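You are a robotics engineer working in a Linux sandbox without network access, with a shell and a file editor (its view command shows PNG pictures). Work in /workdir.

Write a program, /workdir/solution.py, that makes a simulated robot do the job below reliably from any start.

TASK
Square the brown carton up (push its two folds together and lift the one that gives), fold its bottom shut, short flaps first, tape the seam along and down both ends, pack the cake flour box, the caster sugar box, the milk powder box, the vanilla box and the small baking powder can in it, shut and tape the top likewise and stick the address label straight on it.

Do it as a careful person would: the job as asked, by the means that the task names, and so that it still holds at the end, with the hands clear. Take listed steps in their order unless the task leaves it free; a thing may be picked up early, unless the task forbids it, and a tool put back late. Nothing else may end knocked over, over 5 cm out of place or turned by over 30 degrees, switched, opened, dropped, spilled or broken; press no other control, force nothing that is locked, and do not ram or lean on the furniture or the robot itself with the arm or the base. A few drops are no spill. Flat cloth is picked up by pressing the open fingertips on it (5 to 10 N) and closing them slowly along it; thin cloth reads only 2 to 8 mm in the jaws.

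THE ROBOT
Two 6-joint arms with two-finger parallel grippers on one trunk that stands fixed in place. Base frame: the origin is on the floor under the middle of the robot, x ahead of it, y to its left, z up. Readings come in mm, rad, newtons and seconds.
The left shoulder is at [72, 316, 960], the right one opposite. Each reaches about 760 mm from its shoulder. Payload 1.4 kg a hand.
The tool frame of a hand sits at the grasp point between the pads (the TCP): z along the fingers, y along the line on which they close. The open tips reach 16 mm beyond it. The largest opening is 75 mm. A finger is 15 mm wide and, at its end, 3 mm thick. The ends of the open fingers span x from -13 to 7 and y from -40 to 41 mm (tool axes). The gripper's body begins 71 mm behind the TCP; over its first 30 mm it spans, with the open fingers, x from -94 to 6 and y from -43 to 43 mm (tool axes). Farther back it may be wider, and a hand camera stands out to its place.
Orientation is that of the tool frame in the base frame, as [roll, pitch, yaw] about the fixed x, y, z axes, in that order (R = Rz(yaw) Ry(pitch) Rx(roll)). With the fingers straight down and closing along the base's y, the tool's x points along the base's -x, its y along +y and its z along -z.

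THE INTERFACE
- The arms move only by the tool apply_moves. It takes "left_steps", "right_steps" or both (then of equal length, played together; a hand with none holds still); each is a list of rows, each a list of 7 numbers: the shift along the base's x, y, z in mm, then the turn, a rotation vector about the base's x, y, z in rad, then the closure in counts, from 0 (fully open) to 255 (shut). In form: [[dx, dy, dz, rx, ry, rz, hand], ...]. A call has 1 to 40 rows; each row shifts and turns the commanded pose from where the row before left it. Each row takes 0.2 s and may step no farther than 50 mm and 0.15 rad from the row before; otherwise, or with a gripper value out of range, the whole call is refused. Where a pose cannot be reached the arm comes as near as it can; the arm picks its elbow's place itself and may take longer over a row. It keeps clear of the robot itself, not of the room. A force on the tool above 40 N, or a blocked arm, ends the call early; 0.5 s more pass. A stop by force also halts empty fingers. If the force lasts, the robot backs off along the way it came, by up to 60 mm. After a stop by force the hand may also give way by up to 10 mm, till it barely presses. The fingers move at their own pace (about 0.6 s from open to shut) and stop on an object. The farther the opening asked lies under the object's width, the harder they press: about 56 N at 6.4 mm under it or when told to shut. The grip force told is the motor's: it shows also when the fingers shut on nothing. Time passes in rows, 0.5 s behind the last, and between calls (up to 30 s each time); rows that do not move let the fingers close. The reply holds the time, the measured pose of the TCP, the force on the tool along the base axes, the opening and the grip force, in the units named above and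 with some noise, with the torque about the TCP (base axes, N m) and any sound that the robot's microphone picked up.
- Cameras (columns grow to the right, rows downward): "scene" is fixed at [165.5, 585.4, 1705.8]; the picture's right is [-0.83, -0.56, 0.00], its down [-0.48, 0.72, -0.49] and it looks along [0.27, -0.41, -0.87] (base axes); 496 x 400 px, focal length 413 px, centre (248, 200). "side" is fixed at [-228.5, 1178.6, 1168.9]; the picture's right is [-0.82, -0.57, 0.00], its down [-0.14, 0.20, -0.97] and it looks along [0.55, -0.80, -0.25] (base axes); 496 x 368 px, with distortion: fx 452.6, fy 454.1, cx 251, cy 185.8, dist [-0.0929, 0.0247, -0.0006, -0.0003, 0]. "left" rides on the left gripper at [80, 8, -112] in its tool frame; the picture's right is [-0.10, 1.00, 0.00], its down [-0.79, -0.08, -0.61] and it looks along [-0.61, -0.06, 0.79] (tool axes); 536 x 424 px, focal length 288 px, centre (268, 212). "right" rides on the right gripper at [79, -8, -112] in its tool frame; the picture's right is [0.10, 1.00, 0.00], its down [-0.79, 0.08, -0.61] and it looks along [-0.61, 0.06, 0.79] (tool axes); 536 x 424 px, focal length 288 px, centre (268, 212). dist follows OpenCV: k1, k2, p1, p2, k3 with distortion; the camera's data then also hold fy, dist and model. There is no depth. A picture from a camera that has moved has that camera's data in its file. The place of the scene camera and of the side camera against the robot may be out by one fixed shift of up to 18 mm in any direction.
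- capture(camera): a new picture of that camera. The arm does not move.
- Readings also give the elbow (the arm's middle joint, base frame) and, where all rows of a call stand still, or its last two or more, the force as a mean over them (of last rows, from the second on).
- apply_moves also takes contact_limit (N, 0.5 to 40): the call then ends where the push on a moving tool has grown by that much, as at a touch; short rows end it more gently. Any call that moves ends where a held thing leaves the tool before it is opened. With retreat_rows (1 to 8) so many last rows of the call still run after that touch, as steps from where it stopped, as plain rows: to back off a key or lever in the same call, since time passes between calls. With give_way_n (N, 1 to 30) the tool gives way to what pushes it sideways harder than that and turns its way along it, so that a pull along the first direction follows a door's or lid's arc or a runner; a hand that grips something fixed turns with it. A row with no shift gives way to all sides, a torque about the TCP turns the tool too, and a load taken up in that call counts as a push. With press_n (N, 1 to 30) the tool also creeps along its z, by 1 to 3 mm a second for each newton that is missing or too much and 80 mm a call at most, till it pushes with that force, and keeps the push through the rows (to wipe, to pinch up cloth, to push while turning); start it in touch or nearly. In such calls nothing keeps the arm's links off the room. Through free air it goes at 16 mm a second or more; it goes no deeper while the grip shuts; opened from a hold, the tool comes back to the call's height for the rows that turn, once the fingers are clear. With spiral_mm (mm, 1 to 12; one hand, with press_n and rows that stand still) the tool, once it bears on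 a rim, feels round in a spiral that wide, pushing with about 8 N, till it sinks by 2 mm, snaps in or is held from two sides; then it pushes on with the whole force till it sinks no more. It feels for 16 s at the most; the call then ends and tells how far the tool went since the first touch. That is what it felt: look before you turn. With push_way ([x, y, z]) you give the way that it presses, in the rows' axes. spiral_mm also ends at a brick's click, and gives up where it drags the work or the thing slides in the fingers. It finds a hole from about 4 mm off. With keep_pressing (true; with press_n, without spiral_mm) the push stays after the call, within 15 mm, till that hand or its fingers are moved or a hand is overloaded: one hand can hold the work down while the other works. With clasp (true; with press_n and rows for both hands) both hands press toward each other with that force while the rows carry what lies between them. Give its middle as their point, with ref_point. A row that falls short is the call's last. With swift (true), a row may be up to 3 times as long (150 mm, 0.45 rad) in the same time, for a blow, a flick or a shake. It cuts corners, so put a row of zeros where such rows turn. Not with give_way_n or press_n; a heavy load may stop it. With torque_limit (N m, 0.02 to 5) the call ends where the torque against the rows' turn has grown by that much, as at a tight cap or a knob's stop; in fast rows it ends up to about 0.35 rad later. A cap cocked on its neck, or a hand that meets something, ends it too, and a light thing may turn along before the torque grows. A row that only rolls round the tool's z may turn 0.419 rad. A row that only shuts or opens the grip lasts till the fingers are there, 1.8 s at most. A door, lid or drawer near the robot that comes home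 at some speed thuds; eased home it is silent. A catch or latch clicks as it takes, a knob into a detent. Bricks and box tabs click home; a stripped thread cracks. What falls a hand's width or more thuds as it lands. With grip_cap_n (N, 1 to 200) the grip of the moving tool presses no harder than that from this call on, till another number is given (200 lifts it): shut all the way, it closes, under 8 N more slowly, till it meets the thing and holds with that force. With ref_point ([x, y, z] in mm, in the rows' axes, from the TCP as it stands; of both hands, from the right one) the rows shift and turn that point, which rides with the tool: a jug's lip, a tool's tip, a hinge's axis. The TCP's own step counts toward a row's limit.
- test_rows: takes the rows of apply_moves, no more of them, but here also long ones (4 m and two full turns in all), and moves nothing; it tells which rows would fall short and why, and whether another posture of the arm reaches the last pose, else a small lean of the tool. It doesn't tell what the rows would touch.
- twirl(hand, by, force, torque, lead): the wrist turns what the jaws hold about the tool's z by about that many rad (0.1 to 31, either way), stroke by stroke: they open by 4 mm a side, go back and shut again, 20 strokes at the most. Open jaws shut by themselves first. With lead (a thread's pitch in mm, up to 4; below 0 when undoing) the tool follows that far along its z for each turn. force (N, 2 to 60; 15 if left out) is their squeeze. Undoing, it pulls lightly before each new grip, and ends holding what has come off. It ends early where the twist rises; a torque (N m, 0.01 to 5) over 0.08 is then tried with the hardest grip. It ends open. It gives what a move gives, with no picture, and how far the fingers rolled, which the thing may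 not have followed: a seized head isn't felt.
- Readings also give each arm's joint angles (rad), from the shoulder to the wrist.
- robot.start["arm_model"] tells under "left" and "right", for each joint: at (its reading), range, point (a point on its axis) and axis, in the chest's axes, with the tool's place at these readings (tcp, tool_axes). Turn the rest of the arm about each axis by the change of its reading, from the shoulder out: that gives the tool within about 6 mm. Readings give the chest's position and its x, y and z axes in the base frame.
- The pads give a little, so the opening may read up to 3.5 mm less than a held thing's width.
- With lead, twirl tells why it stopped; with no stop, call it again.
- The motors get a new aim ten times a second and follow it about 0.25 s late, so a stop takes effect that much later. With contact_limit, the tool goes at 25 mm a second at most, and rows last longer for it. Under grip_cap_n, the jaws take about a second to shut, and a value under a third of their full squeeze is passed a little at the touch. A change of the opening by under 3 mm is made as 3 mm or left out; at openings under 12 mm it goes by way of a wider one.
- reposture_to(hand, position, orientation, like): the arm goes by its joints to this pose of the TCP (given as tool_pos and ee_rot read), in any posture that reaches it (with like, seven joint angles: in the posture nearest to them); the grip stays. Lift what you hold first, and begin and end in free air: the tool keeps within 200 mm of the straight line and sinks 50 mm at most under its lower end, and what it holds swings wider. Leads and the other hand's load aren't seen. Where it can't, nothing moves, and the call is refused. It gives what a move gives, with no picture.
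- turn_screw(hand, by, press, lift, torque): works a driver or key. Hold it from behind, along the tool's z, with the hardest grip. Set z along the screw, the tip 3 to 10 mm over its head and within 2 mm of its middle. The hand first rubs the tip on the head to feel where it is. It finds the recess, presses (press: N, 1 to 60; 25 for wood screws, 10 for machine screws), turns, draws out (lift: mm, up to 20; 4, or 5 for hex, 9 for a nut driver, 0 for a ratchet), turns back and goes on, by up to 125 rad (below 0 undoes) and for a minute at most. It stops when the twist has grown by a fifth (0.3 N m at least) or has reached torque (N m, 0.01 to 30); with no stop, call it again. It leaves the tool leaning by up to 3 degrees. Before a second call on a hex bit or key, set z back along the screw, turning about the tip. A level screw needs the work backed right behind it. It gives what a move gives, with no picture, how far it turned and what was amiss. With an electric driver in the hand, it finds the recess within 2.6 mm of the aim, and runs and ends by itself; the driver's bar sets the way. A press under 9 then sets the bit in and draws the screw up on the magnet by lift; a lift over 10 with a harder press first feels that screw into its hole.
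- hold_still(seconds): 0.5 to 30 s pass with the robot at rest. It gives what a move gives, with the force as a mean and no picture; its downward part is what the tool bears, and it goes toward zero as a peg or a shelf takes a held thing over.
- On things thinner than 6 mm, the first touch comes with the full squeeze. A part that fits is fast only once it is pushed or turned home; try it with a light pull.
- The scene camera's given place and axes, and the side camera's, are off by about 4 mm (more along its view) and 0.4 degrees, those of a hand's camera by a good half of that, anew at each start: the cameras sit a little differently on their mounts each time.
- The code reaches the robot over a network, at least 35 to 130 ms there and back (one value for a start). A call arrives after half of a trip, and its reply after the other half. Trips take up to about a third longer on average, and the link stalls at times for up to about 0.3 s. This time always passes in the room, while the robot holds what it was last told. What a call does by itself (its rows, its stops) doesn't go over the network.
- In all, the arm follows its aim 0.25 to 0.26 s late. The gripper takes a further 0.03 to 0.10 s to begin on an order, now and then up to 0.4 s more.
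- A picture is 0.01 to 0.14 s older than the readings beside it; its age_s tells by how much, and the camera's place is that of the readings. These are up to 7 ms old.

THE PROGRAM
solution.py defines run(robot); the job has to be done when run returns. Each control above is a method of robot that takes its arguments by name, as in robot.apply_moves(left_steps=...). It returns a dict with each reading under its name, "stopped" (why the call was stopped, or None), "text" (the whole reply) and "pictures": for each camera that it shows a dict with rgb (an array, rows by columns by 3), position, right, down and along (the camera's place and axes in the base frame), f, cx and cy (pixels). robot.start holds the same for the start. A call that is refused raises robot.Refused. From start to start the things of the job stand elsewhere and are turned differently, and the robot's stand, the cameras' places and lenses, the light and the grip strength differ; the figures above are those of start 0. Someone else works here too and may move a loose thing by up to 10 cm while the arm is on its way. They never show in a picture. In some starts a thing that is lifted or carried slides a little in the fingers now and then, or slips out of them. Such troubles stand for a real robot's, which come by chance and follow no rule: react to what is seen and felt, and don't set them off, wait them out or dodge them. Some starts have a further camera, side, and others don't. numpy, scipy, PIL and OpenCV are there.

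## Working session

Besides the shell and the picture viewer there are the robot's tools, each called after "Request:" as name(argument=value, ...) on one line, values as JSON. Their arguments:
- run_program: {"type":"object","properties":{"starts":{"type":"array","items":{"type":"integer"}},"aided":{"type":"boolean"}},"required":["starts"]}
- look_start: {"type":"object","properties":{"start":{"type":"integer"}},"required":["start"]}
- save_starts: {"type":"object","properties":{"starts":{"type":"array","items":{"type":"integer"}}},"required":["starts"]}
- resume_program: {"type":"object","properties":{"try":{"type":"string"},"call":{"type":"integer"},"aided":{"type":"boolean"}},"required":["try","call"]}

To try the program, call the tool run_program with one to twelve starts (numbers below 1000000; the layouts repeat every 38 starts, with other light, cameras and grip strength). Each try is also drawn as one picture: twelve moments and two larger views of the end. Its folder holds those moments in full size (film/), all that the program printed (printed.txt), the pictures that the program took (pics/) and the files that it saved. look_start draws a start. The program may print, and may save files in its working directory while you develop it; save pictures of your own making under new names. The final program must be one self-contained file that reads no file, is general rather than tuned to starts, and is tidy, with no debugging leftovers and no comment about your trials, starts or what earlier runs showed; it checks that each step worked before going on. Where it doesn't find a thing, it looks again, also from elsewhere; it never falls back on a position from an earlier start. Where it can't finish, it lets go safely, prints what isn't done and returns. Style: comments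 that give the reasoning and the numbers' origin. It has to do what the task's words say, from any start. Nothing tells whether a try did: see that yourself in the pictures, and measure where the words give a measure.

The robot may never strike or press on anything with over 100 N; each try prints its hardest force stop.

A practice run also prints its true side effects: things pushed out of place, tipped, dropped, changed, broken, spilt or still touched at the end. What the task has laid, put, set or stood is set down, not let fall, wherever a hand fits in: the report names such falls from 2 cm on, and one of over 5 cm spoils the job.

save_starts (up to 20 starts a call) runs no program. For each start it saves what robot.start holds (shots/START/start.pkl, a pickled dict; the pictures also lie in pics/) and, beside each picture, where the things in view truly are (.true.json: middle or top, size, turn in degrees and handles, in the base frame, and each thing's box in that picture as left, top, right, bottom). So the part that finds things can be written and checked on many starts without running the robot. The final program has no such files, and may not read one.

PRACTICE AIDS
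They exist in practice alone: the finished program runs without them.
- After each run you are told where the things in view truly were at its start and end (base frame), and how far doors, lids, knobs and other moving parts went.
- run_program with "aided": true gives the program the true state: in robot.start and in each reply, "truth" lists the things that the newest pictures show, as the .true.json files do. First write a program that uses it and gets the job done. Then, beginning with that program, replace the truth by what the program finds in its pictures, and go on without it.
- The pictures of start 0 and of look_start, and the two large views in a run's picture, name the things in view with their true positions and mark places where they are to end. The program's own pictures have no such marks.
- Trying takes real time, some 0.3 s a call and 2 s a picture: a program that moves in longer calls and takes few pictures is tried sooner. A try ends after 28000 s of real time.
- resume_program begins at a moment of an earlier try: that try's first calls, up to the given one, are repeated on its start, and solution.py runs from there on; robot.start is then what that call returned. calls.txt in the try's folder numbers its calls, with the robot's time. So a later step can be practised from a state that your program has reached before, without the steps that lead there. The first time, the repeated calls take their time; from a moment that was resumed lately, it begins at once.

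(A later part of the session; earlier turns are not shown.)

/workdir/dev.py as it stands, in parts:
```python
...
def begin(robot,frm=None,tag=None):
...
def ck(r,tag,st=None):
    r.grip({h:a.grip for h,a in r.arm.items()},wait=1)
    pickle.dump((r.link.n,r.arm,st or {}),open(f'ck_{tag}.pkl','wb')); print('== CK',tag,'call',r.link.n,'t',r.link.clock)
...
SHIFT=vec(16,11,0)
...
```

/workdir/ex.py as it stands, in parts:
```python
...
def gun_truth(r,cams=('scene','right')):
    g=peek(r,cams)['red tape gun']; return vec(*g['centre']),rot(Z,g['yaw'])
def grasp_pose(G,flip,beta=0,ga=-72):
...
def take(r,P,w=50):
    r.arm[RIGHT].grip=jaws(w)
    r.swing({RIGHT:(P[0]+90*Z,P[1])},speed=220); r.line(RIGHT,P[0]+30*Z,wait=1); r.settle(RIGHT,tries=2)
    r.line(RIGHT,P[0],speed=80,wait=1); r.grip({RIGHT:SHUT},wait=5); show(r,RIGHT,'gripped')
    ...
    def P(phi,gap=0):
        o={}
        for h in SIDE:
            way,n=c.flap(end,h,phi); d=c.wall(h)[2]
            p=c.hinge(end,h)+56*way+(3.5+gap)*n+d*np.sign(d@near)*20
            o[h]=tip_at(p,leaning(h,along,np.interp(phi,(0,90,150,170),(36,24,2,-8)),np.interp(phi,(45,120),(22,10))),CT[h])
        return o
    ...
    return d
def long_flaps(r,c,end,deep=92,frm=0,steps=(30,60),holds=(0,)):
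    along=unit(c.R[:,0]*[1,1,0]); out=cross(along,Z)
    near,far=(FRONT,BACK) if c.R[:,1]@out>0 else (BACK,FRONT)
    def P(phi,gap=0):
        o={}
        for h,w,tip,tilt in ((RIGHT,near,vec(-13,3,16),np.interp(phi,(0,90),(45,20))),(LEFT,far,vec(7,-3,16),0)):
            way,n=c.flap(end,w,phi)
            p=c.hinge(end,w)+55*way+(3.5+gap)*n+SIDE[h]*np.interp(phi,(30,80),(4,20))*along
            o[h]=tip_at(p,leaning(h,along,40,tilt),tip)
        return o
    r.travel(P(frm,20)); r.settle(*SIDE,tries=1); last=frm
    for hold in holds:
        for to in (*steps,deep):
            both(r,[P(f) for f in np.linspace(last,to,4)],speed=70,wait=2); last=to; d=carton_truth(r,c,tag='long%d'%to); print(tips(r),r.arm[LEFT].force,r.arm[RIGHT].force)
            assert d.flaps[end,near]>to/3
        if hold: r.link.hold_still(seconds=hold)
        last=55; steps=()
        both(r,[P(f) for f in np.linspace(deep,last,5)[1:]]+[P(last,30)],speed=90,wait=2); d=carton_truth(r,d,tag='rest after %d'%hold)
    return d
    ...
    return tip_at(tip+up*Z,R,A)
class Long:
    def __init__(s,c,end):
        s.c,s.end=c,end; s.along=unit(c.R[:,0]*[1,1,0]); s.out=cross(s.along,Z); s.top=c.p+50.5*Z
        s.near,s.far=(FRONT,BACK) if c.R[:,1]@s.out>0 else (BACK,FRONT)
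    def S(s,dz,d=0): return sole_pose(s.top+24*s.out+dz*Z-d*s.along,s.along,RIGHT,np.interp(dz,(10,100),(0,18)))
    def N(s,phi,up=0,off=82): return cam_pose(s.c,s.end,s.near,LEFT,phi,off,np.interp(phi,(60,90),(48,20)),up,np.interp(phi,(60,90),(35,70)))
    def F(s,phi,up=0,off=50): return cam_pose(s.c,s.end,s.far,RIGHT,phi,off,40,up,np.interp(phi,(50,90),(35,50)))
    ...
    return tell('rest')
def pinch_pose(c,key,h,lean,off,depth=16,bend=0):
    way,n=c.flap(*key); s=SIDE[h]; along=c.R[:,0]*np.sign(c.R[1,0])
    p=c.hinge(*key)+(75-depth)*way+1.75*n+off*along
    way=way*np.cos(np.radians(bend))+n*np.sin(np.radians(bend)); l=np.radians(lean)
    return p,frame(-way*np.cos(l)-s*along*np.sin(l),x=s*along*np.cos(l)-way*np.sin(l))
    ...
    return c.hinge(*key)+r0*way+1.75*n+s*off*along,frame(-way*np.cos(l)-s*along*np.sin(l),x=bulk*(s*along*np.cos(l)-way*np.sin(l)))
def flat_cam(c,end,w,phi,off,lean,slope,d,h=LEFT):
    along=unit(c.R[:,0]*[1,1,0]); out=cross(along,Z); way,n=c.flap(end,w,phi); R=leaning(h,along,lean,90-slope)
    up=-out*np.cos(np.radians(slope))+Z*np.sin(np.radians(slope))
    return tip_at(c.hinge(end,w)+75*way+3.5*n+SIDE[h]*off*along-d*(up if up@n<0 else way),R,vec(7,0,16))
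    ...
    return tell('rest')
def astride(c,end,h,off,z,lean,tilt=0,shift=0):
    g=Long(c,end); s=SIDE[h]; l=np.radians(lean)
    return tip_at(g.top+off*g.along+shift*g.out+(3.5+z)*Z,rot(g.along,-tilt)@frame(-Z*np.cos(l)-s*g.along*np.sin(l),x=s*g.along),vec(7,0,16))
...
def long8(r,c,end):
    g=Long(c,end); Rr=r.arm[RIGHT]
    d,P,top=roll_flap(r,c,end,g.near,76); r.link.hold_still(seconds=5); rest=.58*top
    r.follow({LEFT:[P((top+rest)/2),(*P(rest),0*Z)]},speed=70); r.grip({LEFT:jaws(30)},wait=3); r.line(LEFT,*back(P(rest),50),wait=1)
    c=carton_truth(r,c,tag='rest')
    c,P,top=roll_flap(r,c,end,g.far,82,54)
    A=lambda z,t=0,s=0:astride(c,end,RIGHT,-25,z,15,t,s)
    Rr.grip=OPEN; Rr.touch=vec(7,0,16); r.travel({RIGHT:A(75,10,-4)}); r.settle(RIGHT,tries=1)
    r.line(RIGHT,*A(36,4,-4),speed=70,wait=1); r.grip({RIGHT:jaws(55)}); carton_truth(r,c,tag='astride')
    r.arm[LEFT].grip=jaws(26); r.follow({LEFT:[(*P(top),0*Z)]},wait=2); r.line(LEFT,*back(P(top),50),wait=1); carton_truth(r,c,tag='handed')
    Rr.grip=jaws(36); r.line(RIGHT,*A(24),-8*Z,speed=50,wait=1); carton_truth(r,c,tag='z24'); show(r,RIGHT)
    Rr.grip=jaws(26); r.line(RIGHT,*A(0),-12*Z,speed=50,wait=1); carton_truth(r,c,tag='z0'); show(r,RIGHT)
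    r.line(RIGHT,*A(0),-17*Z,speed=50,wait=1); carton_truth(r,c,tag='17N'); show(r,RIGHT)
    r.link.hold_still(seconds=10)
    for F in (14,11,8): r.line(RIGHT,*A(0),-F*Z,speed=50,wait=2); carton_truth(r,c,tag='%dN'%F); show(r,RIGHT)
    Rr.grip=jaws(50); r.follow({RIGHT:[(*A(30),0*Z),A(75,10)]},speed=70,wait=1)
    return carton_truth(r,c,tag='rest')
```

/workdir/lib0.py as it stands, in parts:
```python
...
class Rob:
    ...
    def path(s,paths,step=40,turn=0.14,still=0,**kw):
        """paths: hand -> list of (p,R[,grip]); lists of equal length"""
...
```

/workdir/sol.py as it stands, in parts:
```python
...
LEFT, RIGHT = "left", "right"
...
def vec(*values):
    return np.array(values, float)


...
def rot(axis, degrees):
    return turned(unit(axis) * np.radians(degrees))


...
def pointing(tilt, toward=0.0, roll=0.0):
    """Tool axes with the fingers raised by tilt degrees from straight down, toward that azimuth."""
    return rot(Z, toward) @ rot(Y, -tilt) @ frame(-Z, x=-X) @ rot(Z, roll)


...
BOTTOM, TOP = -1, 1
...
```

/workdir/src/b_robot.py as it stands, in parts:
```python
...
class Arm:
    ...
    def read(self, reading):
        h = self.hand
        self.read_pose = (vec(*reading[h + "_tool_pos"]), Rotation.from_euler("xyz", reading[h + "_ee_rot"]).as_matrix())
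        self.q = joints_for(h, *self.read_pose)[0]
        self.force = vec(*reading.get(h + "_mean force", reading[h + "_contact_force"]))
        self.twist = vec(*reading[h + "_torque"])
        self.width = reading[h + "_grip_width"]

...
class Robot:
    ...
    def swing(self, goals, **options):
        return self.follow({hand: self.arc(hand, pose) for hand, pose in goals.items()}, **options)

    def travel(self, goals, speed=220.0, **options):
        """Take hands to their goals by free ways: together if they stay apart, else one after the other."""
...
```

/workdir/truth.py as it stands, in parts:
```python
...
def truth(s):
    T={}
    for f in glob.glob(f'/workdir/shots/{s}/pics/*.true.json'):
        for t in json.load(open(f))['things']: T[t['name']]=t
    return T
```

```bash
cd /workdir && cat dev.py src/d_carton.py src/b_room.py geo.py mock.py
```

```text
import sys,pickle,os,glob,time,copy
import numpy as np
np.set_printoptions(precision=1,suppress=True,linewidth=170)
import sol
from sol import *
KNOWN=('clock','left_','right_','chest','left joints allow','right joints allow')
class Link:
    def __init__(s,robot,n=0): s.r=robot; s.start=robot.start; s.n=n; s.truth={}; s.clock=robot.start.get('clock',0)
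    def __getattr__(s,name):
        f=getattr(s.r,name)
        def call(**kw):
            r=f(**kw); s.n+=1; s.clock=r.get('clock',s.clock)
            if r.get('truth'): s.truth={t['name']:t for t in r['truth']}
            if name!='capture':
                x=[l for l in r['text'].split('\n') if not l.startswith(KNOWN)]
                if x: print('   !',s.n,name,' | '.join(x)[:230])
            return r
        return call
def begin(robot,frm=None,tag=None):
    sys.stdout=open('log.txt','w',buffering=1)
    if frm is None:
        r=Robot(Link(robot)); furnish(r); return r,{}
    d=sorted(glob.glob(f'/workdir/runs/{frm}*'))[-1]
    n,arms,st=pickle.load(open(f'{d}/ck_{tag}.pkl','rb'))
    L=Link(robot,n); r=Robot.__new__(Robot); r.link=L; r.arm=arms; r.reading=robot.start
    for h,a in arms.items():
        for k,val in Arm(h,pickle.load(open('/workdir/shots/0/start.pkl','rb'))).__dict__.items(): a.__dict__.setdefault(k,val)
        if isinstance(a.push,tuple): a.push,a.touch=a.push
        if h+'_tool_pos' in robot.start:
            old=a.read_pose[0]; a.read(robot.start)
            if np.linalg.norm(old-a.read_pose[0])>2: print('RESUME MISMATCH',h,old,a.read_pose[0])
            assert np.linalg.norm(old-a.read_pose[0])<8
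    r.room=Room(); furnish(r)
    if 'c' in st: r.room.things['carton']=st['c'].boxes()
    return r,st
def ck(r,tag,st=None):
    r.grip({h:a.grip for h,a in r.arm.items()},wait=1)
    pickle.dump((r.link.n,r.arm,st or {}),open(f'ck_{tag}.pkl','wb')); print('== CK',tag,'call',r.link.n,'t',r.link.clock)
def show(r,h,tag=''):
    a=r.arm[h]; p,R=a.pose()
    print(f"{tag} {h[0]} p={p} err={p-a.aim[0]} rot={np.degrees(rotvec(R@a.aim[1].T))} F={a.force} w={a.width}")
def state(r,tag='',cams=('scene',)):
    T={}
    for c in cams: r.link.capture(camera=c); T.update(r.link.truth)
    c=T.get('brown carton',{}); ins=T.get('brown carton inside',{})
    print(tag,f'#{r.link.n} carton',c.get('centre'),c.get('yaw'),c.get('tilt'),'in',ins.get('top'),' '.join(''.join(w[0] for w in n.split()[2:])+'=%g'%t['now'] for n,t in sorted(T.items()) if 'now' in t))
    return T

_look=Robot.look
def look(self,hand,*a,**k):
    v=_look(self,hand,*a,**k); v.truth=dict(getattr(self.link,'truth',{})); v.tool=self.arm[hand].pose(); v.n=getattr(self.link,'n',0)
    pickle.dump(v,open(f'view_{v.n:04d}.pkl','wb')); return v
Robot.look=look

_send=Robot.send
def send(self,rows,**k):
    ok=_send(self,rows,**k)
    with open('lag.pkl','ab') as f:
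        for h in rows:
            a=self.arm[h]; pickle.dump((h,a.q,joints_for(h,*a.command)[0],a.force,a.twist),f)
    return ok
Robot.send=send

def wall(T):
    for n in ('left wall','right wall'):
        if 'brown carton '+n in T: return T['brown carton '+n]['now']
    if 'brown carton back wall' in T: return 180-T['brown carton back wall']['now']
def peek(r,cams=('scene',)):
    T={}
    for c in cams: r.link.capture(camera=c); T.update(r.link.truth)
    return T

SHIFT=vec(16,11,0)
def carton_truth(r,guess,cams=('scene',),tag=''):
    T=peek(r,cams); obs=[]
    c=copy.deepcopy(guess); w=wall(T)
    if w is not None: c.skew=w
    for n,t in T.items():
        k=n.split()
        if n.endswith('flap'): key=(TOP if k[3]=='top' else BOTTOM,k[2]); c.flaps[key]=t['now']; obs.append((key,vec(*t['pivot'])-SHIFT))
    def res(x):
        d=Carton(x[:3],turned(x[3:6])@guess.R,c.skew); o=[d.hinge(*k)+1.75*d.wall(k[1])[1]-p for k,p in obs]
        f=d.wall(FRONT)[0]-1.75*d.R[:,1]
        if 'brown carton' in T: o.append(f-vec(*T['brown carton']['centre'])+SHIFT)
        if 'brown carton inside' in T: o.append(f+76.5*d.R[:,1]-44.5*d.R[:,2]-vec(*T['brown carton inside']['top'])+SHIFT)
        return np.r_[np.ravel(o),x[3:6]*.5]
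    s=least_squares(res,np.r_[guess.p,0,0,0]); c.p,c.R=s.x[:3],turned(s.x[3:6])@guess.R
    print(tag,f'#{r.link.n} p',c.p,'along az %.0f el %.0f'%(np.degrees(np.arctan2(c.R[1,0],c.R[0,0])),np.degrees(np.arcsin(c.R[2,0]))),'top pitch %.0f'%np.degrees(np.arctan2(c.R[2,2],c.R[:,2]@cross(c.R[:,0],Z))),'skew',c.skew if w is not None else '?',' '.join(f"{'t' if k[0]>0 else 'b'}{k[1][0]}={c.flaps[k]:.0f}" for k,_ in obs if abs(c.flaps[k])>1),'res %.1f/%d'%(np.abs(s.fun).max(),len(obs)))
    r.room.things['carton']=c.boxes()
    return c

def gun_boxes(o,Rg): return [Box(o+Rg@vec(*p),Rg,s) for p,s in (((-90,-17,0),(126,22,28)),((34,7.5,3),(104,104,58)),((115,-38,0),(78,48,56)))]
def furnish(r,n=36):
    import truth; T=truth.truth(n); th=r.room.things
    for k,t in T.items():
        if k.endswith(('box','can')): th[k]=[Box(vec(*t['centre'])-SHIFT,rot(Z,t['yaw']),t['size'])]
    l=T['address label']; p,R=vec(*l['centre'])-SHIFT,rot(Z,l['yaw']); G=R@rot(Z,90)
    th['feeder']=[Box(p*[1,1,0]+784*Z+18*G[:,0],G,(155,120,80))]
    th['gun']=gun_boxes(p*[1,1,0]+G@vec(89,147,777),G)
    th['leaflet']=[Box((760,70,850),np.eye(3),(200,420,220))]
# ----------------------------------------------------------------------------------------------
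# The carton: four walls round a parallelogram, and eight flaps. Sizes as measured in pictures.
# ----------------------------------------------------------------------------------------------
LONG, WIDE, HIGH, FLAP, CARD = 220.0, 150.0, 101.0, 75.0, 3.5
BOTTOM, TOP = -1, 1
FRONT, BACK = "front", "back"
WALLS = (FRONT, RIGHT, BACK, LEFT)


class Carton:
    """Middle p, and axes R: along the seam (to the left), front to back wall, bottom to top.

    skew is the angle by which the end walls have risen from flat (90 degrees: square), and flaps
    holds how far each (end, wall) flap is folded in (90 degrees: shut).
    """

    def __init__(self, p, R, skew=90.0, flaps=None):
        self.p, self.R, self.skew = p, R, skew
        self.flaps = dict(flaps or {(end, wall): 0.0 for end in (BOTTOM, TOP) for wall in WALLS})

    def wall(self, name):
        """The middle of a wall's inner face, its outward normal, its direction and its width."""
        along, across, up = self.R.T
        rising = across * np.sin(np.radians(self.skew)) - along * np.cos(np.radians(self.skew))
        if name in SIDE:
            return self.p + SIDE[name] * LONG / 2 * along, SIDE[name] * cross(rising, up), rising, WIDE
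        s = 1 if name == BACK else -1
        return self.p + s * WIDE / 2 * rising, s * across, along, LONG

    def hinge(self, end, name):
        """The middle of a flap's crease; the short flaps' lies one card's thickness farther in."""
        return self.wall(name)[0] + end * (HIGH / 2 - CARD * (name in SIDE)) * self.R[:, 2]

    def flap(self, end, name, angle=None):
        """The way from a flap's crease to its free edge, and its outward normal."""
        angle = np.radians(self.flaps[end, name] if angle is None else angle)
        out, up = self.wall(name)[1], end * self.R[:, 2]
        return up * np.cos(angle) - out * np.sin(angle), out * np.cos(angle) + up * np.sin(angle)

    def boxes(self):
        panels = []
        for name in WALLS:
            middle, out, _, width = self.wall(name)
            panels.append(Box(middle + CARD / 2 * out, frame(self.R[:, 2], y=out), (width, CARD, HIGH)))
            for end in (BOTTOM, TOP):
                way, normal = self.flap(end, name)
                panels.append(Box(self.hinge(end, name) + FLAP / 2 * way + CARD / 2 * normal, frame(way, y=normal),
                                  (width - 2 * CARD * (name in SIDE), CARD, FLAP)))
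        return panels
# ----------------------------------------------------------------------------------------------
# Keeping clear: the things are boxes, and an arm is a cloud of points and balls.
# ----------------------------------------------------------------------------------------------
TABLE = 740.0


class Box:
    def __init__(self, p, R, size):
        self.p, self.R, self.size = np.asarray(p, float), R, np.asarray(size, float)

    def corners(self):
        return self.p + (np.array(list(product((-0.5, 0.5), repeat=3))) * self.size) @ self.R.T


def gaps(balls, boxes):
    """The least distance from balls (x, y, z, radius) to each box; below zero they are inside."""
    axes = np.array([box.R for box in boxes])
    local = balls[:, :3] @ axes - np.einsum("bi,bij->bj", np.array([box.p for box in boxes]), axes)[:, None]
    over = np.abs(local) - np.array([box.size for box in boxes])[:, None] / 2
    return (np.linalg.norm(np.maximum(over, 0), axis=2) + np.minimum(over.max(2), 0) - balls[:, 3]).min(1)


def apartness(a, b):
    return (cdist(a[:, :3], b[:, :3]) - a[:, 3:] - b[:, 3]).min()


def carried(balls, p, R):
    return np.column_stack([p + balls[:, :3] @ R.T, balls[:, 3]])


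def rod(a, b, radius, count):
    return np.column_stack([np.linspace(a, b, count), np.full(count, radius)])


# The gripper in tool axes, as stated and as measured in the scene camera's pictures: a finger is a
# wedge from its 20 x 3 mm end to its 110 x 25 mm root; behind come rail, motor and camera.
FINGER = np.vstack([rod((x0, y0, 16), (x1, y1, -58), 0, 8) for y0, y1 in ((0, 0), (3, 25))
                    for x0, x1 in zip(np.linspace(-13, 7, 5), np.linspace(-107, 7, 5))])
HAND_BODY = np.vstack([rod((x, -33, -75), (x, 33, -75), 12, 5) for x in np.linspace(-88, -6, 5)]
                      + [rod((-44, 0, -110), (-44, 0, -170), 30, 3), rod((-83, 0, -98), (-83, 0, -98), 18, 1),
                         rod((0, 0, -122), (55, 0, -122), 8, 4), rod((82, -8, -123), (82, 8, -123), 21, 2)])


def arm_balls(hand, q, width, held=None):
    """The arm from the elbow on, with what it holds (balls in tool axes)."""
    p, R, points, axes = chain(hand, q)
    finger, normal = FINGER + [0, width / 2, 0, 0], -SIDE[hand] * axes[4]
    on_tool = [finger, finger * [1, -1, 1, 1], HAND_BODY] + ([] if held is None else [held])
    knuckle = points[3] - 40 * normal
    return np.vstack([carried(np.vstack(on_tool), p, R), rod(points[4] - 70 * normal, points[4] - 40 * normal, 32, 2),
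                      rod(knuckle - 14 * axes[3], knuckle + 14 * axes[3], 35, 2), rod(points[2], points[3], 30, 8)])


class Room:
    """The things round the arms, each a list of boxes under its name."""

    def __init__(self):
        square = np.eye(3)
        self.things = {"table": [Box((700, 0, TABLE - 50), square, (1060, 1800, 100))],
                       "robot": [Box((34, 0, 830), square, (268, 840, 66)), Box((0, 0, 1300), square, (70, 70, 900))]}

    def boxes(self, but=()):
        return [box for name, boxes in self.things.items() if name not in but for box in boxes]

    def clearance(self, balls, others=None, but=()):
        least = gaps(balls, self.boxes(but)).min()
        if others is not None:
            least = min(least, apartness(balls, others))
        return least

    def route(self, arm, goal, others, margin=24.0):
        """Postures that take an arm to a goal with the margin kept, save near ends that have less.

        The shortest way over a net of postures is tried, and where it fails that link is struck out.
        """
        hand, width = arm.hand, max(arm.width, 75 * (1 - arm.grip / 255))

        def free(q):
            return self.clearance(arm_balls(hand, q, width, arm.held), others)

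        ends = [joints_for(hand, *pose[:2])[0] for pose in (arm.aim, goal)]
        allowed = [(pose, free(q)) for pose, q in zip((arm.aim, goal), ends)]

        def fine(q):
            here = pose_at(hand, q)
            return free(q) >= min(margin, *(have - 2 + 0.2 * np.linalg.norm(here[0] - pose[0]) for pose, have in allowed))

        def steps(a, b):
            count = int(np.abs((b - a) * JOINT_LEVER).sum() / 22) + 1
            return [a + (b - a) * (k + 1) / count for k in range(count)]

        dice, nodes, verdicts = np.random.default_rng(0), list(ends), {}
        for spread in (0, 0.12, 0.25, 0.4, 0.5):
            if spread:
                near = [joints_for(hand, p + far * way, R)[0] for p, R in (arm.aim[:2], goal[:2]) for far in (250 * spread, 500 * spread)
                        for way in (Z, -R[:, 2], unit(Z - R[:, 2]), SIDE[hand] * Y, -X)]
                near += [ends[0] + dice.uniform(-0.1, 1.1) * (ends[1] - ends[0]) + dice.normal(0, spread, 6) for _ in range(50)]
                nodes += [q for q in np.clip(near, *(JOINT_RANGE + [0.06, -0.06]).T)
                          if joints_for(hand, *pose_at(hand, q))[1] > 0.03 and fine(q)]
            lengths = cdist(np.array(nodes) * JOINT_LEVER, np.array(nodes) * JOINT_LEVER) + 40
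            for _ in range(120):
                for (i, j), good in verdicts.items():
                    lengths[i, j] *= good
                before = dijkstra(lengths, indices=0, return_predecessors=True)[1]
                if before[1] < 0:
                    break
                way = [1]
                while way[0] != 0:
                    way.insert(0, before[way[0]])
                for i, j in zip(way, way[1:]):
                    if (i, j) not in verdicts:
                        between_them = steps(nodes[i], nodes[j])
                        verdicts[i, j] = verdicts[j, i] = all(map(fine, between_them[1::2] + between_them[::2]))
                    if not verdicts[i, j]:
                        break
                else:
                    return [nodes[i] for i in way]
        raise Trouble(f"the {hand} arm finds no free way to {np.round(goal[0])}")
# offline clearance model: convex parts with sample points
import numpy as np,cv2,itertools
from scipy.spatial import ConvexHull
from sol import *
class Part:
    def __init__(s,name,V,step=9):
        s.name=name; V=np.array(V,float); H=ConvexHull(V); s.V=V; s.F=H.simplices; s.E=np.unique(H.equations.round(5),axis=0); P=[]
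        for a,b,c in V[H.simplices]:
            n=int(max(np.linalg.norm(b-a),np.linalg.norm(c-a),np.linalg.norm(c-b))/step)+1
            P+=[a+(b-a)*i/n+(c-a)*j/n for i in range(n+1) for j in range(n+1-i)]
        P=np.array(P); s.P=P[np.unique((P/(step*.6)).round(),axis=0,return_index=True)[1]]; s.P=np.vstack([s.P,V])
    def at(s,p,R,name=None):
        o=Part.__new__(Part); o.name=name or s.name; o.V=s.V@R.T+p; o.P=s.P@R.T+p; o.F=s.F; n=s.E[:,:3]@R.T; o.E=np.c_[n,s.E[:,3]-n@p]
        o.c=(o.V.max(0)+o.V.min(0))/2; o.r=np.linalg.norm(o.V-o.c,axis=1).max(); return o
    def dist(s,P): return (P@s.E[:,:3].T+s.E[:,3]).max(1).min()
def box(name,x,y,z,step=9): return Part(name,list(itertools.product(x,y,z)),step)
def cyl(name,c,r,z,n=12,step=12): return Part(name,[(c[0]+r*np.cos(a),c[1]+r*np.sin(a),h) for a in np.arange(n)*2*np.pi/n for h in z],step)
FING={s:Part('finger',[(x,s*y,16) for x in (-13,7) for y in (0,3)]+[(x,s*y,z) for x in (-103,7) for y in (0,25) for z in (-52,-64)],6) for s in (1,-1)}
BODY=[box('rail',(-98,4),(-43,43),(-85,-64)),box('block',(-94,-72),(-18,18),(-110,-85)),cyl('motor',(-44,0),29,(-85,-192)),box('bracket',(-14,70),(-5,5),(-127,-118)),box('camera',(66,98),(-22,22),(-140,-106))]
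J5=cyl('j5',(0,0),30,(-88,-28)); J4=cyl('j4',(0,0),30,(-34,34)); FORE=cyl('fore',(0,0),28,(0,252),8,25); UPPER=cyl('upper',(0,0),36,(0,264),8,25)
def hand(h,pose,w=0,arm=True):
    p,R=pose; o=[FING[s].at(p+s*w/2*R[:,1],R) for s in (1,-1)]+[b.at(p,R) for b in BODY]
    if arm:
        q=joints_for(h,p,R)[0]; _,_,P,A=chain(h,q); normal=-SIDE[h]*A[4]
        o+=[J5.at(P[4],frame(normal,y=A[1])),J4.at(P[3]-40*normal,frame(A[1],x=normal)),FORE.at(P[2],frame(P[3]-P[2],y=A[1])),UPPER.at(P[1],frame(P[2]-P[1],y=A[1]))]
    for a in o: a.name=h[0]+'.'+a.name
    return o
GUN=[box('handle',(-153,-28),(-28,-6),(-14,14)),cyl('roll',(34,7.5),55,(-26,32),16),cyl('roller',(141,-50),12.5,(-26,26),12,6),Part('plate',[(a,b,c) for a,b in ((-28,-28),(-28,-6),(150,-55),(140,-20),(60,30)) for c in (-29,-26)]),box('blade',(120,135),(-27,-23),(-26,26),6)]
def gun(o,Rg): return [g.at(o,Rg,'g.'+g.name) for g in GUN]
WALL={LONG:box('w',(-110,110),(0,3.5),(-50.5,50.5),14),WIDE:box('w',(-75,75),(0,3.5),(-50.5,47),14)}
FL={LONG:box('f',(-109,109),(0,3.5),(0,75),10),WIDE:box('f',(-71.5,71.5),(0,3.5),(0,75),10)}
def carton(c):
    o=[]
    for w in WALLS:
        p,n,d,L=c.wall(w); o.append(WALL[L].at(p,frame(c.R[:,2],y=n),'c.'+w))
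        for e in (BOTTOM,TOP):
            way,m=c.flap(e,w); o.append(FL[L].at(c.hinge(e,w),frame(way,y=m),'c.%s%s'%('t' if e>0 else 'b',w[0])))
    return o
TABLE=box('table',(200,900),(-800,800),(700,740),2000).at(0*Z,np.eye(3)); BEAM=box('beam',(-100,168),(-420,420),(798,863),2000).at(0*Z,np.eye(3)); MAST=cyl('mast',(0,0),30,(860,1700),8,2000).at(0*Z,np.eye(3))
def gaps(A,B,below=15):
    o={}
    for a in A:
        for b in B:
            if np.linalg.norm(a.c-b.c)-a.r-b.r>below: continue
            d=b.dist(a.P)
            if d<below and len(b.P)>60: d=min(max(d,-50),max(a.dist(b.P),d-6))
            if d<below: o[a.name+'|'+b.name]=min(round(d),o.get(a.name+'|'+b.name,99))
    return dict(sorted(o.items(),key=lambda t:t[1]))
def draw(parts,look,az,el,scale=1.2,size=(520,520),label=''):
    d=-(rot(Z,az)@rot(Y,-el)@X); r=unit(cross(d,Z)) if el<89 else rot(Z,az)@Y; dn=cross(d,r); M=np.array([r,dn,d]); T=[]
    col={'l':(200,120,90),'r':(90,170,90),'c':(90,150,200),'g':(40,90,240)}
    for p in parts:
        V=(p.V-look)@M.T
        for f in p.F:
            t=V[f]; n=cross(t[1]-t[0],t[2]-t[0]); n/=np.linalg.norm(n)+1e-9
            T.append((t,np.array(col.get(p.name[0] if p.name[1:2]=='.' else '',(170,170,170)))*(.45+.55*abs(n@unit([.3,.5,.8])))))
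    im=np.full((size[1],size[0],3),255,np.uint8); zb=np.full(im.shape[:2],1e9)
    for t,c in T:
        u=t[:,:2]*scale+np.array(size)/2; lo=np.maximum(u.min(0).astype(int),0); hi=np.minimum(u.max(0).astype(int)+2,size)
        A=np.c_[u,np.ones(3)]
        if (hi<=lo).any() or abs(np.linalg.det(A))<1e-3: continue
        gx,gy=np.meshgrid(np.arange(lo[0],hi[0]),np.arange(lo[1],hi[1])); w=np.stack([gx,gy,np.ones_like(gx)],-1)@np.linalg.inv(A); z=w@t[:,2]
        s=(slice(lo[1],hi[1]),slice(lo[0],hi[0])); m=(w.min(-1)>=-1e-6)&(z<zb[s]); zb[s][m]=z[m]; im[s][m]=c
    cv2.putText(im,label,(5,18),0,.55,(0,0,0)); return im
def sheet(ims,cols):
    ims=ims+[ims[0]*0]*(-len(ims)%cols); cv2.imwrite('/workdir/v/a.png',np.vstack([np.hstack(ims[i:i+cols]) for i in range(0,len(ims),cols)]))
# dry run of solution.py: the arms go exactly where they are aimed; catches reach and python errors
import sys,os,pickle,runpy,traceback,time
sys.path.insert(0,'/workdir')
import dev,sol,numpy as np
from sol import *
st=pickle.load(open('/workdir/shots/36/start.pkl','rb'))
import truth; TR=list(truth.truth(36).values())
class Fake:
    start={k:v for k,v in st.items() if not k.endswith('tool_pos')}
    def capture(s,camera): return dict(st,truth=TR,text='')
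    def hold_still(s,**k): return dict(text="")
def send(self,rows,**k):
    for h in rows:
        a=self.arm[h]; a.q=a.reading_for(a.aim); a.read_pose=pose_at(h,a.q); a.width=75*(1-a.grip/255); PATH.append((h,a.aim,a.width))
    ROWS.append(len(rows[h]))
    return True
PATH=[]; ROWS=[]
def ct(r,g,*a,**k): print(k.get('tag')); r.room.things['carton']=g.boxes(); return g
dev.carton_truth=ct
sol.Robot.send=send
_f=sol.Robot.follow
def follow(self,paths,*a,**k):
    worst={}
    for i in range(len(next(iter(paths.values())))):
        B={h:(arm.balls(joints_for(h,*paths[h][i][:2])[0]) if h in paths else arm.balls()) for h,arm in self.arm.items()}
        for h in paths:
            for n,b in self.room.things.items(): worst[h[0]+'|'+n]=min(worst.get(h[0]+'|'+n,99),gaps(B[h],b).min())
        worst['l|r']=min(worst.get('l|r',99),apartness(B[LEFT],B[RIGHT]))
    w={k:round(v) for k,v in worst.items() if v<(12 if 'carton' not in k else 5)}
    if w: print('   near',sys._getframe(1).f_code.co_name,sys._getframe(1).f_lineno,w)
    return _f(self,paths,*a,**k)
sol.Robot.follow=follow
os.makedirs('/tmp/mock',exist_ok=True); os.chdir('/tmp/mock'); out=sys.stdout; t=time.time()
try: runpy.run_path('/workdir/solution.py')['run'](Fake()); print('MOCK OK calls',len(ROWS),'robot s',round(sum(ROWS)*.2+len(ROWS)*.6),'cpu',round(time.time()-t,1),file=out)
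except Exception: print(''.join(traceback.format_exc().splitlines(True)[-14:]),file=out)
if len(sys.argv)>1: print(open('log.txt').read(),file=out)
```

```bash
cd /workdir && cat t3.py | head -60; cat t10.py; ls runs | tail -30; cat truth.py; cat mv.py; cat crop.py; cat build.py
```

```text
from dev import *
import itertools
def gunposes(c,az,top,beta,flip,psis=(-10,10,55,40),ga=-69):
    t=rot(Z,az)@X  # travel
    out=[]
    for s,z,psi in ((-126,-50,psis[0]),(-122,8,psis[0]),(-100,12,psis[1]),(0,12,psis[1]),(100,12,psis[1]),(122,8,psis[2]),(126,-50,psis[2]),(126,-50,psis[3])):
        roller=vec(*c,top+z)+s*t
        a=-Z*np.cos(np.radians(psi))-t*np.sin(np.radians(psi)); b=-t*np.cos(np.radians(psi))+Z*np.sin(np.radians(psi)); cc=cross(a,b)
        p=roller+a*(ga-141)+b*33
        z_=-cc*np.cos(np.radians(beta))+a*np.sin(np.radians(beta))
        out.append((p,frame(z_,y=-b if flip else b)))
    return out
def body(h,pose):
    q,room=joints_for(h,*pose); p,R,pts,_=chain(h,q)
    S=[(pts[3],45),(pts[4],45),(p+R@vec(-44,0,-110),45),(p+R@vec(85,0,-112),25),(p,20)]
    d=min(np.linalg.norm(np.maximum(0,np.abs(s-vec(40,0,820))-vec(135,440,35)))-r for s,r in S)
    return room,d
if __name__=='__main__':
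  for flip in (0,1):
    for beta in (0,25,45):
        res=[]
        for az in range(-180,180,15):
            for x in (330,370,410,450):
                for y in (-60,0,60):
                    m=[body(RIGHT,P) for top in (916,845) for P in gunposes((x,y),az,top,beta,flip)]
                    res.append((round(min(min(r,d/150) for r,d in m),2),az,x,y))
        res.sort(reverse=True); best={}
        for r in res: best.setdefault(r[1],r)
        print(flip,beta,[tuple(map(float,b)) for b in list(best.values())[:7]])
from ex import *
end=BOTTOM
for px,py,az,z in ((418,31,116,866.3),(450,-40,112,866.3),(420,0,115,797.5),(480,100,110,797.5)):
  c=Carton(vec(px,py,z),rot(Z,az)@rot(X,180)); g=Long(c,BOTTOM); print(px,py,az,z)
  for h in SIDE:
    for off in (0,50):
      print(' ',h,off,*['%d:%s'%(lean,[round(57*joints_for(h,*astride(c,end,h,SIDE[h]*off,zz,lean,t))[1]) for zz,t in ((70,8),(36,0),(0,0))]) for lean in (0,15,30,45)])
020_start36
021_start36
022_start36
023_start36
024_start36
025_start36
026_start36
027_start36
028_start36
029_start36
030_start36
031_start36
032_start36
033_start36
034_start36
035_start36
036_start36
037_start36
038_start36
039_start36
040_start36
041_start36
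042_start36
043_start36
044_start36
045_start36
046_start36
047_start36
048_start36
049_start36
import json,glob
def truth(s):
    T={}
    for f in glob.glob(f'/workdir/shots/{s}/pics/*.true.json'):
        for t in json.load(open(f))['things']: T[t['name']]=t
    return T
import sys,glob,cv2
from montage import montage
# usage: mv.py run cols scale [indices or slice] 
run=sorted(glob.glob(f'runs/{sys.argv[1]}*'))[-1]
f=[x for x in sorted(glob.glob(run+'/pics/*.png')) if '/000_' not in x]
if len(sys.argv)>4: f=eval('f['+sys.argv[4]+']') if ':' in sys.argv[4] else [f[int(i)] for i in sys.argv[4].split(',')]
ims=[cv2.imread(x)[::-1,::-1].copy() if ('left' in x or 'right' in x) else cv2.imread(x) for x in f]
cv2.imwrite('v/a.png',montage(ims,int(sys.argv[2]),float(sys.argv[3]),[x.split('/')[-1][:-4] for x in f]))
print(len(f))
import sys,glob,cv2,numpy as np
# crop.py scale  file:x0,y0,x1,y1 ...   (hand pics are turned upright first)
s=float(sys.argv[1]); ims=[]
for a in sys.argv[2:]:
    f,b=a.split(':'); f=sorted(glob.glob(f))[-1]; im=cv2.imread(f)
    if f.endswith(('left.png','right.png')): im=im[::-1,::-1]
    x0,y0,x1,y1=map(int,b.split(',')); ims.append(cv2.resize(im[y0:y1,x0:x1],None,fx=s,fy=s,interpolation=cv2.INTER_CUBIC))
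H=max(i.shape[0] for i in ims); cv2.imwrite('v/a.png',np.hstack([np.pad(i,((0,H-i.shape[0]),(0,4),(0,0))) for i in ims]))
import glob,sys
src='\n\n'.join(open(f).read().rstrip('\n')+'\n' for f in sorted(glob.glob('/workdir/src/*.py')))
open('/workdir/sol.py','w').write(src)
if len(sys.argv)>1: open('/workdir/solution.py','w').write(src)
```

```bash
cd /workdir && python3 -c "
import truth,json
T=truth.truth(36)
for k,t in T.items(): print(k,{a:b for a,b in t.items() if a not in('name','box')})
"
```

```text
brown carton {'centre': [423.0, 95.0, 742.0], 'size': [220.0, 101.0, 4.0], 'yaw': -88.0, 'tilt': 0, 'foot_top_z': [740.0, 743.0]}
cake flour box {'centre': [457.0, 333.0, 764.0], 'size': [110.0, 55.0, 40.0], 'yaw': -170.0, 'tilt': 0, 'foot_top_z': [744.0, 784.0]}
brown carton inside {'top': [379.0, 94.0, 818.0], 'size': [208.0, 138.0], 'yaw': -88.0}
caster sugar box {'centre': [442.0, 417.0, 761.0], 'size': [90.0, 50.0, 35.0], 'yaw': -170.0, 'tilt': 0, 'foot_top_z': [744.0, 779.0]}
milk powder box {'centre': [472.0, 500.0, 759.0], 'size': [70.0, 45.0, 30.0], 'yaw': -170.0, 'tilt': 0, 'foot_top_z': [744.0, 774.0]}
vanilla box {'centre': [455.0, 566.0, 758.0], 'size': [75.0, 30.0, 28.0], 'yaw': -170.0, 'tilt': 0, 'foot_top_z': [744.0, 772.0]}
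small baking powder can {'centre': [365.0, 514.0, 764.0], 'size': [50.0, 50.0, 40.0], 'yaw': -170.0, 'tilt': 0, 'foot_top_z': [744.0, 784.0]}
address label {'centre': [393.0, -417.0, 823.0], 'size': [76.0, 114.0, 0.0], 'yaw': -88.0, 'tilt': 0, 'foot_top_z': [822.0, 824.0]}
brown carton back bottom flap {'centre': [338.0, -57.0, 751.0], 'handles': [[310.0, -94.0, 751.0]], 'moves': 'turns', 'axis': [0.03, -1.0, 0.0], 'pivot': [377.0, -56.0, 751.0], 'now': 0.0, 'shut_open': [90.0, 0.0]}
brown carton front bottom flap {'centre': [334.0, 92.0, 742.0], 'handles': [[304.0, 127.0, 742.0]], 'moves': 'turns', 'axis': [-0.03, 1.0, 0.0], 'pivot': [373.0, 93.0, 742.0], 'now': 0.0, 'shut_open': [90.0, 0.0]}
brown carton left bottom flap {'centre': [337.0, 128.0, 748.0], 'handles': [[308.0, 103.0, 749.0]], 'moves': 'turns', 'axis': [0.03, -1.0, 0.03], 'pivot': [376.0, 129.0, 748.0], 'now': 0.0, 'shut_open': [90.0, 0.0]}
brown carton back wall {'centre': [427.0, -55.0, 751.0], 'moves': 'turns', 'axis': [-1.0, -0.03, 0.0], 'pivot': [430.0, -165.0, 749.0], 'now': 178.0, 'shut_open': [90.0, 0.0]}
brown carton left wall {'centre': [422.0, 130.0, 748.0], 'moves': 'turns', 'axis': [-1.0, -0.03, 0.0], 'pivot': [424.0, 55.0, 749.0], 'now': 2.0, 'shut_open': [90.0, 0.0]}
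brown carton back top flap {'centre': [516.0, -53.0, 751.0], 'handles': [[546.0, -52.0, 751.0]], 'moves': 'turns', 'axis': [-0.03, 1.0, 0.0], 'pivot': [478.0, -54.0, 751.0], 'now': 0.0, 'shut_open': [90.0, 0.0]}
brown carton front top flap {'centre': [512.0, 97.0, 742.0], 'handles': [[542.0, 98.0, 742.0]], 'moves': 'turns', 'axis': [0.03, -1.0, 0.0], 'pivot': [474.0, 96.0, 742.0], 'now': 0.0, 'shut_open': [90.0, 0.0]}
brown carton left top flap {'centre': [507.0, 132.0, 748.0], 'handles': [[537.0, 133.0, 748.0]], 'moves': 'turns', 'axis': [-0.03, 1.0, -0.03], 'pivot': [469.0, 131.0, 748.0], 'now': 0.0, 'shut_open': [90.0, 0.0]}
```

```bash
cd /workdir && python3 - <<'E'
import re
s=open('ex.py').read()
# drop the failed experiments
a=s.index('def long_flaps('); b=s.index('class Long:'); s=s[:a]+s[b:]
a=s.index('    def S(s,dz'); b=s.index('def pinch_pose('); s=s[:a]+s[b:]
a=s.index('def flat_cam('); b=s.index('def astride('); s=s[:a]+s[b:]
s=s.replace("return vec(*g['centre']),rot(Z,g['yaw'])","return vec(*g['centre'])-SHIFT,rot(Z,g['yaw'])")
s=s.replace("r.swing({RIGHT:(P[0]+90*Z,P[1])},speed=220)","r.travel({RIGHT:(P[0]+90*Z,P[1])})")
s=s.replace("astride(c,end,RIGHT,-25,z,15,t,s)","astride(c,end,RIGHT,0,z,45,t,s)")
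open('ex.py','w').write(s)
E
cat > solution.py <<'E'
import sys; sys.path.insert(0,'/workdir')
from ex import *
def run(robot):
    r,st=begin(robot,'039','short'); c=st['c']; g=Long(c,BOTTOM)
    r.travel({RIGHT:(vec(300,-330,1050),pointing(20,0))})
    c=st['c']=long8(r,c,BOTTOM); ck(r,'long',st)
E
python3 -O mock.py 1
```

```text
MOCK OK calls 27 robot s 55 cpu 1.0
0.0 74
   near roll_flap 152 {'l|carton': -2}
top
 l p=[354.2 111.2 933.5] err=[ 0.  0. -0.] rot=[ 0. -0.  0.] F=[-0.4 -0.9 -2. ] w=0.0
   ! 117 hold_still 
rest
0.0 54
   near roll_flap 152 {'l|carton': -2}
top
 l p=[403.9 132.9 950.4] err=[-0. -0.  0.] rot=[ 0. -0. -0.] F=[-0.4 -0.9 -2. ] w=0.0
astride
handed
z24
 r p=[421.4  26.5 960.7] err=[0.  0.1 0.1] rot=[ 0. -0.  0.] F=[-0.9  0.7 -1.6] w=35.88235294117647
z0
 r p=[421.5  26.5 936.7] err=[0.1 0.1 0.1] rot=[ 0.1 -0.   0. ] F=[-0.9  0.7 -1.6] w=25.88235294117647
17N
 r p=[421.6  26.6 936.8] err=[0.2 0.2 0.2] rot=[ 0.1 -0.1  0. ] F=[-0.9  0.7 -1.6] w=25.88235294117647
   ! 118 hold_still 
14N
 r p=[421.5  26.6 936.7] err=[0.2 0.2 0.1] rot=[ 0.1 -0.1  0. ] F=[-0.9  0.7 -1.6] w=25.88235294117647
11N
 r p=[421.5  26.5 936.7] err=[0.1 0.1 0.1] rot=[ 0. -0.  0.] F=[-0.9  0.7 -1.6] w=25.88235294117647
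8N
 r p=[421.4  26.5 936.7] err=[0.  0.1 0.1] rot=[ 0. -0.  0.] F=[-0.9  0.7 -1.6] w=25.88235294117647
rest
== CK long call 118 t 0.0
```

Request:
resume_program(try="039_start36", call=116, aided=true)

```text
start 36: the program ran to its end; ended at 281 s after 44 calls; force stops 0; side effects: none; picture: runs/050_start36/film.png
truly, at the start (base frame, mm): brown carton middle [423.0, 95.0, 742.0], turned -88.0 degrees; cake flour box middle [457.0, 333.0, 764.0], turned -170.0 degrees; brown carton inside top [379.0, 94.0, 818.0], turned -88.0 degrees; caster sugar box middle [442.0, 417.0, 761.0], turned -170.0 degrees; milk powder box middle [472.0, 500.0, 759.0], turned -170.0 degrees; vanilla box middle [455.0, 566.0, 758.0], turned -170.0 degrees; small baking powder can middle [365.0, 514.0, 764.0], turned -170.0 degrees; address label middle [393.0, -417.0, 823.0], turned -88.0 degrees; brown carton back bottom flap middle [338.0, -57.0, 751.0], turned to 0.0 degrees (shut 90.0, open 0.0); brown carton front bottom flap middle [334.0, 92.0, 742.0], turned to 0.0 degrees (shut 90.0, open 0.0); brown carton left bottom flap middle [337.0, 128.0, 748.0], turned to 0.0 degrees (shut 90.0, open 0.0); brown carton back wall middle [427.0, -55.0, 751.0], turned to 178.0 degrees (shut 90.0, open 0.0); brown carton left wall middle [422.0, 130.0, 748.0], turned to 2.0 degrees (shut 90.0, open 0.0); brown carton back top flap middle [516.0, -53.0, 751.0], turned to 0.0 degrees (shut 90.0, open 0.0); brown carton front top flap middle [512.0, 97.0, 742.0], turned to 0.0 degrees (shut 90.0, open 0.0); brown carton left top flap middle [507.0, 132.0, 748.0], turned to 0.0 degrees (shut 90.0, open 0.0)
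truly, at the end (base frame, mm): brown carton middle [379.0, 12.0, 866.0], turned -61.0 degrees; cake flour box middle [457.0, 333.0, 764.0], turned -170.0 degrees; brown carton inside top [446.0, 49.0, 911.0], turned -61.0 degrees; caster sugar box middle [442.0, 417.0, 761.0], turned -170.0 degrees; milk powder box middle [472.0, 500.0, 759.0], turned -170.0 degrees; vanilla box middle [455.0, 566.0, 758.0], turned -170.0 degrees; small baking powder can middle [365.0, 514.0, 764.0], turned -170.0 degrees; address label middle [393.0, -417.0, 823.0], turned -88.0 degrees; brown carton front bottom flap middle [403.0, 25.0, 944.0], turned to 45.8 degrees (shut 90.0, open 0.0); brown carton left bottom flap middle [411.0, 112.0, 915.0], turned to 87.3 degrees (shut 90.0, open 0.0); brown carton left wall middle [393.0, 146.0, 866.0], turned to 89.1 degrees (shut 90.0, open 0.0); brown carton back bottom flap middle [500.0, 76.0, 951.0], turned to 26.0 degrees (shut 90.0, open 0.0); brown carton right bottom flap middle [483.0, -17.0, 916.0], turned to 85.8 degrees (shut 90.0, open 0.0); brown carton back wall middle [515.0, 84.0, 866.0], turned to 90.9 degrees (shut 90.0, open 0.0); brown carton right wall middle [501.0, -50.0, 866.0], turned to 89.1 degrees (shut 90.0, open 0.0); brown carton left top flap middle [394.0, 146.0, 782.0], turned to -0.0 degrees (shut 90.0, open 0.0)
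truly, parts that move: brown carton back bottom flap turns from 90 (shut) to 0 (open) degrees: 0 at the start, 0 to 55 on the way, 26 at the end; brown carton front bottom flap turns from 90 (shut) to 0 (open) degrees: 0 at the start, -0.2 to 78.9 on the way, 45.8 at the end; brown carton left bottom flap turns from 90 (shut) to 0 (open) degrees: 0 at the start, 0 to 89.1 on the way, 87.3 at the end; brown carton back wall turns from 90 (shut) to 0 (open) degrees: 178 at the start, 90.1 to 178 on the way, 90.9 at the end; brown carton left wall turns from 90 (shut) to 0 (open) degrees: 2 at the start, 2 to 89.9 on the way, 89.1 at the end; brown carton back top flap turns from 90 (shut) to 0 (open) degrees: 0 at the start, 0 to 1.6 on the way, 0.4 at the end; brown carton front top flap turns from 90 (shut) to 0 (open) degrees: 0 at the start, -0.4 to 16.4 on the way, 3.6 at the end; brown carton left top flap turns from 90 (shut) to 0 (open) degrees: 0 at the start, 0 to 0 on the way, -0 at the end
```

```bash
cd /workdir && cat $(ls -d runs/*|tail -1)/log.txt
```

```text
2.4 74
top #125 p [419.5  31.7 866.4] along az 117 el 0 top pitch -90 skew 89.9 bl=89 bf=72 br=89 tb=2 res 0.6/7
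 l p=[351.9 109.3 931.5] err=[-2.3 -1.9 -2. ] rot=[ 0.3 -0.4 -0.9] F=[-1.7 -0.4  6. ] w=2.4
rest #130 p [420.8  33.  866.4] along az 118 el 0 top pitch -90 skew 88.2 bl=88 bf=41 br=85 tb=1 res 0.5/7
2.7 54
top #136 p [416.   28.8 866.4] along az 118 el 0 top pitch -90 skew 89.3 bl=87 bb=54 bf=41 br=88 res 0.5/7
 l p=[401.8 131.3 948.7] err=[-1.8 -0.8 -2.1] rot=[-0.4  0.4 -0.2] F=[-0.1  2.5  7.9] w=2.7
astride #141 p [415.8  28.3 866.3] along az 119 el 0 top pitch -90 skew 89.3 bf=45 bl=87 bb=55 br=88 res 0.7/6
handed #144 p [415.7  28.6 866.3] along az 119 el 0 top pitch -90 skew 89.4 bf=45 bb=52 bl=87 br=88 tf=1 res 0.6/6
z24 #146 p [426.1  34.2 866.4] along az 118 el 0 top pitch -90 skew 89.4 bf=63 bl=88 br=88 bb=30 res 0.6/6
 r p=[414.2  25.1 952.3] err=[-4.8  1.9 -8.4] rot=[-0.5  1.2  1.6] F=[-4.9 -2.2  4.4] w=36.5
z0 #148 p [400.8  21.  870.3] along az 118 el 0 top pitch -85 skew 89.5 bf=75 br=89 bb=29 bl=89 tf=13 res 0.5/6
 r p=[390.8  13.5 943.3] err=[-28.3  -9.7   6.7] rot=[-2.4  8.4 -1.2] F=[-0.1 -1.3 17. ] w=28.6
17N #150 p [396.8  18.8 868.5] along az 118 el 0 top pitch -85 skew 89.5 bf=78 br=89 bb=27 bl=89 tf=16 res 0.7/6
 r p=[387.6  12.  939.4] err=[-31.4 -11.2   2.8] rot=[-2.9  9.6 -1.2] F=[-1.8 -0.4 20.2] w=28.9
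14N #153 p [396.   18.  868.5] along az 118 el 0 top pitch -85 skew 89.5 bf=79 br=89 bb=26 bl=89 tf=16 res 0.4/6
 r p=[387.5  11.3 938.7] err=[-31.5 -11.9   2.1] rot=[-3.1  9.6 -1.3] F=[-5.2 -2.4 16.1] w=28.9
11N #155 p [397.   18.9 868.5] along az 118 el 0 top pitch -85 skew 89.5 bf=78 br=89 bb=26 bl=89 tf=16 res 0.7/6
 r p=[387.9  11.9 939.7] err=[-31.1 -11.3   3. ] rot=[-3.   9.3 -1.3] F=[-5.3 -3.6 12.3] w=28.9
8N #157 p [397.   19.  868.5] along az 118 el 0 top pitch -85 skew 89.5 bf=78 br=89 bb=26 bl=89 tf=16 res 0.4/6
 r p=[389.2  11.1 939.7] err=[-29.8 -12.1   3.1] rot=[-3.   9.2 -1.4] F=[-1.4 -1.6 11.9] w=28.9
rest #159 p [430.9  36.8 866.4] along az 119 el 0 top pitch -90 skew 89.1 bf=46 bl=87 bb=26 br=86 tf=4 res 0.7/6
== CK long call 160 t 280.9
```

```bash
cd /workdir && ls runs/050*/pics | tr '\n' ' '; python3 - <<'E'
import glob,cv2,numpy as np
f=sorted(glob.glob('runs/050*/pics/*scene.png'))
ims=[cv2.resize(cv2.imread(x)[90:290,170:370],None,fx=2.2,fy=2.2,interpolation=cv2.INTER_CUBIC) for x in f[-9:-3]]
cv2.imwrite('v/a.png',np.vstack([np.hstack(ims[:3]),np.hstack(ims[3:6])]))
E
```

```text
156_scene.json 156_scene.png 161_scene.json 161_scene.png 167_scene.json 167_scene.png 172_scene.json 172_scene.png 175_scene.json 175_scene.png 177_scene.json 177_scene.png 179_scene.json 179_scene.png 181_scene.json 181_scene.png 184_scene.json 184_scene.png 186_scene.json 186_scene.png 188_scene.json 188_scene.png 190_scene.json 190_scene.png 
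```

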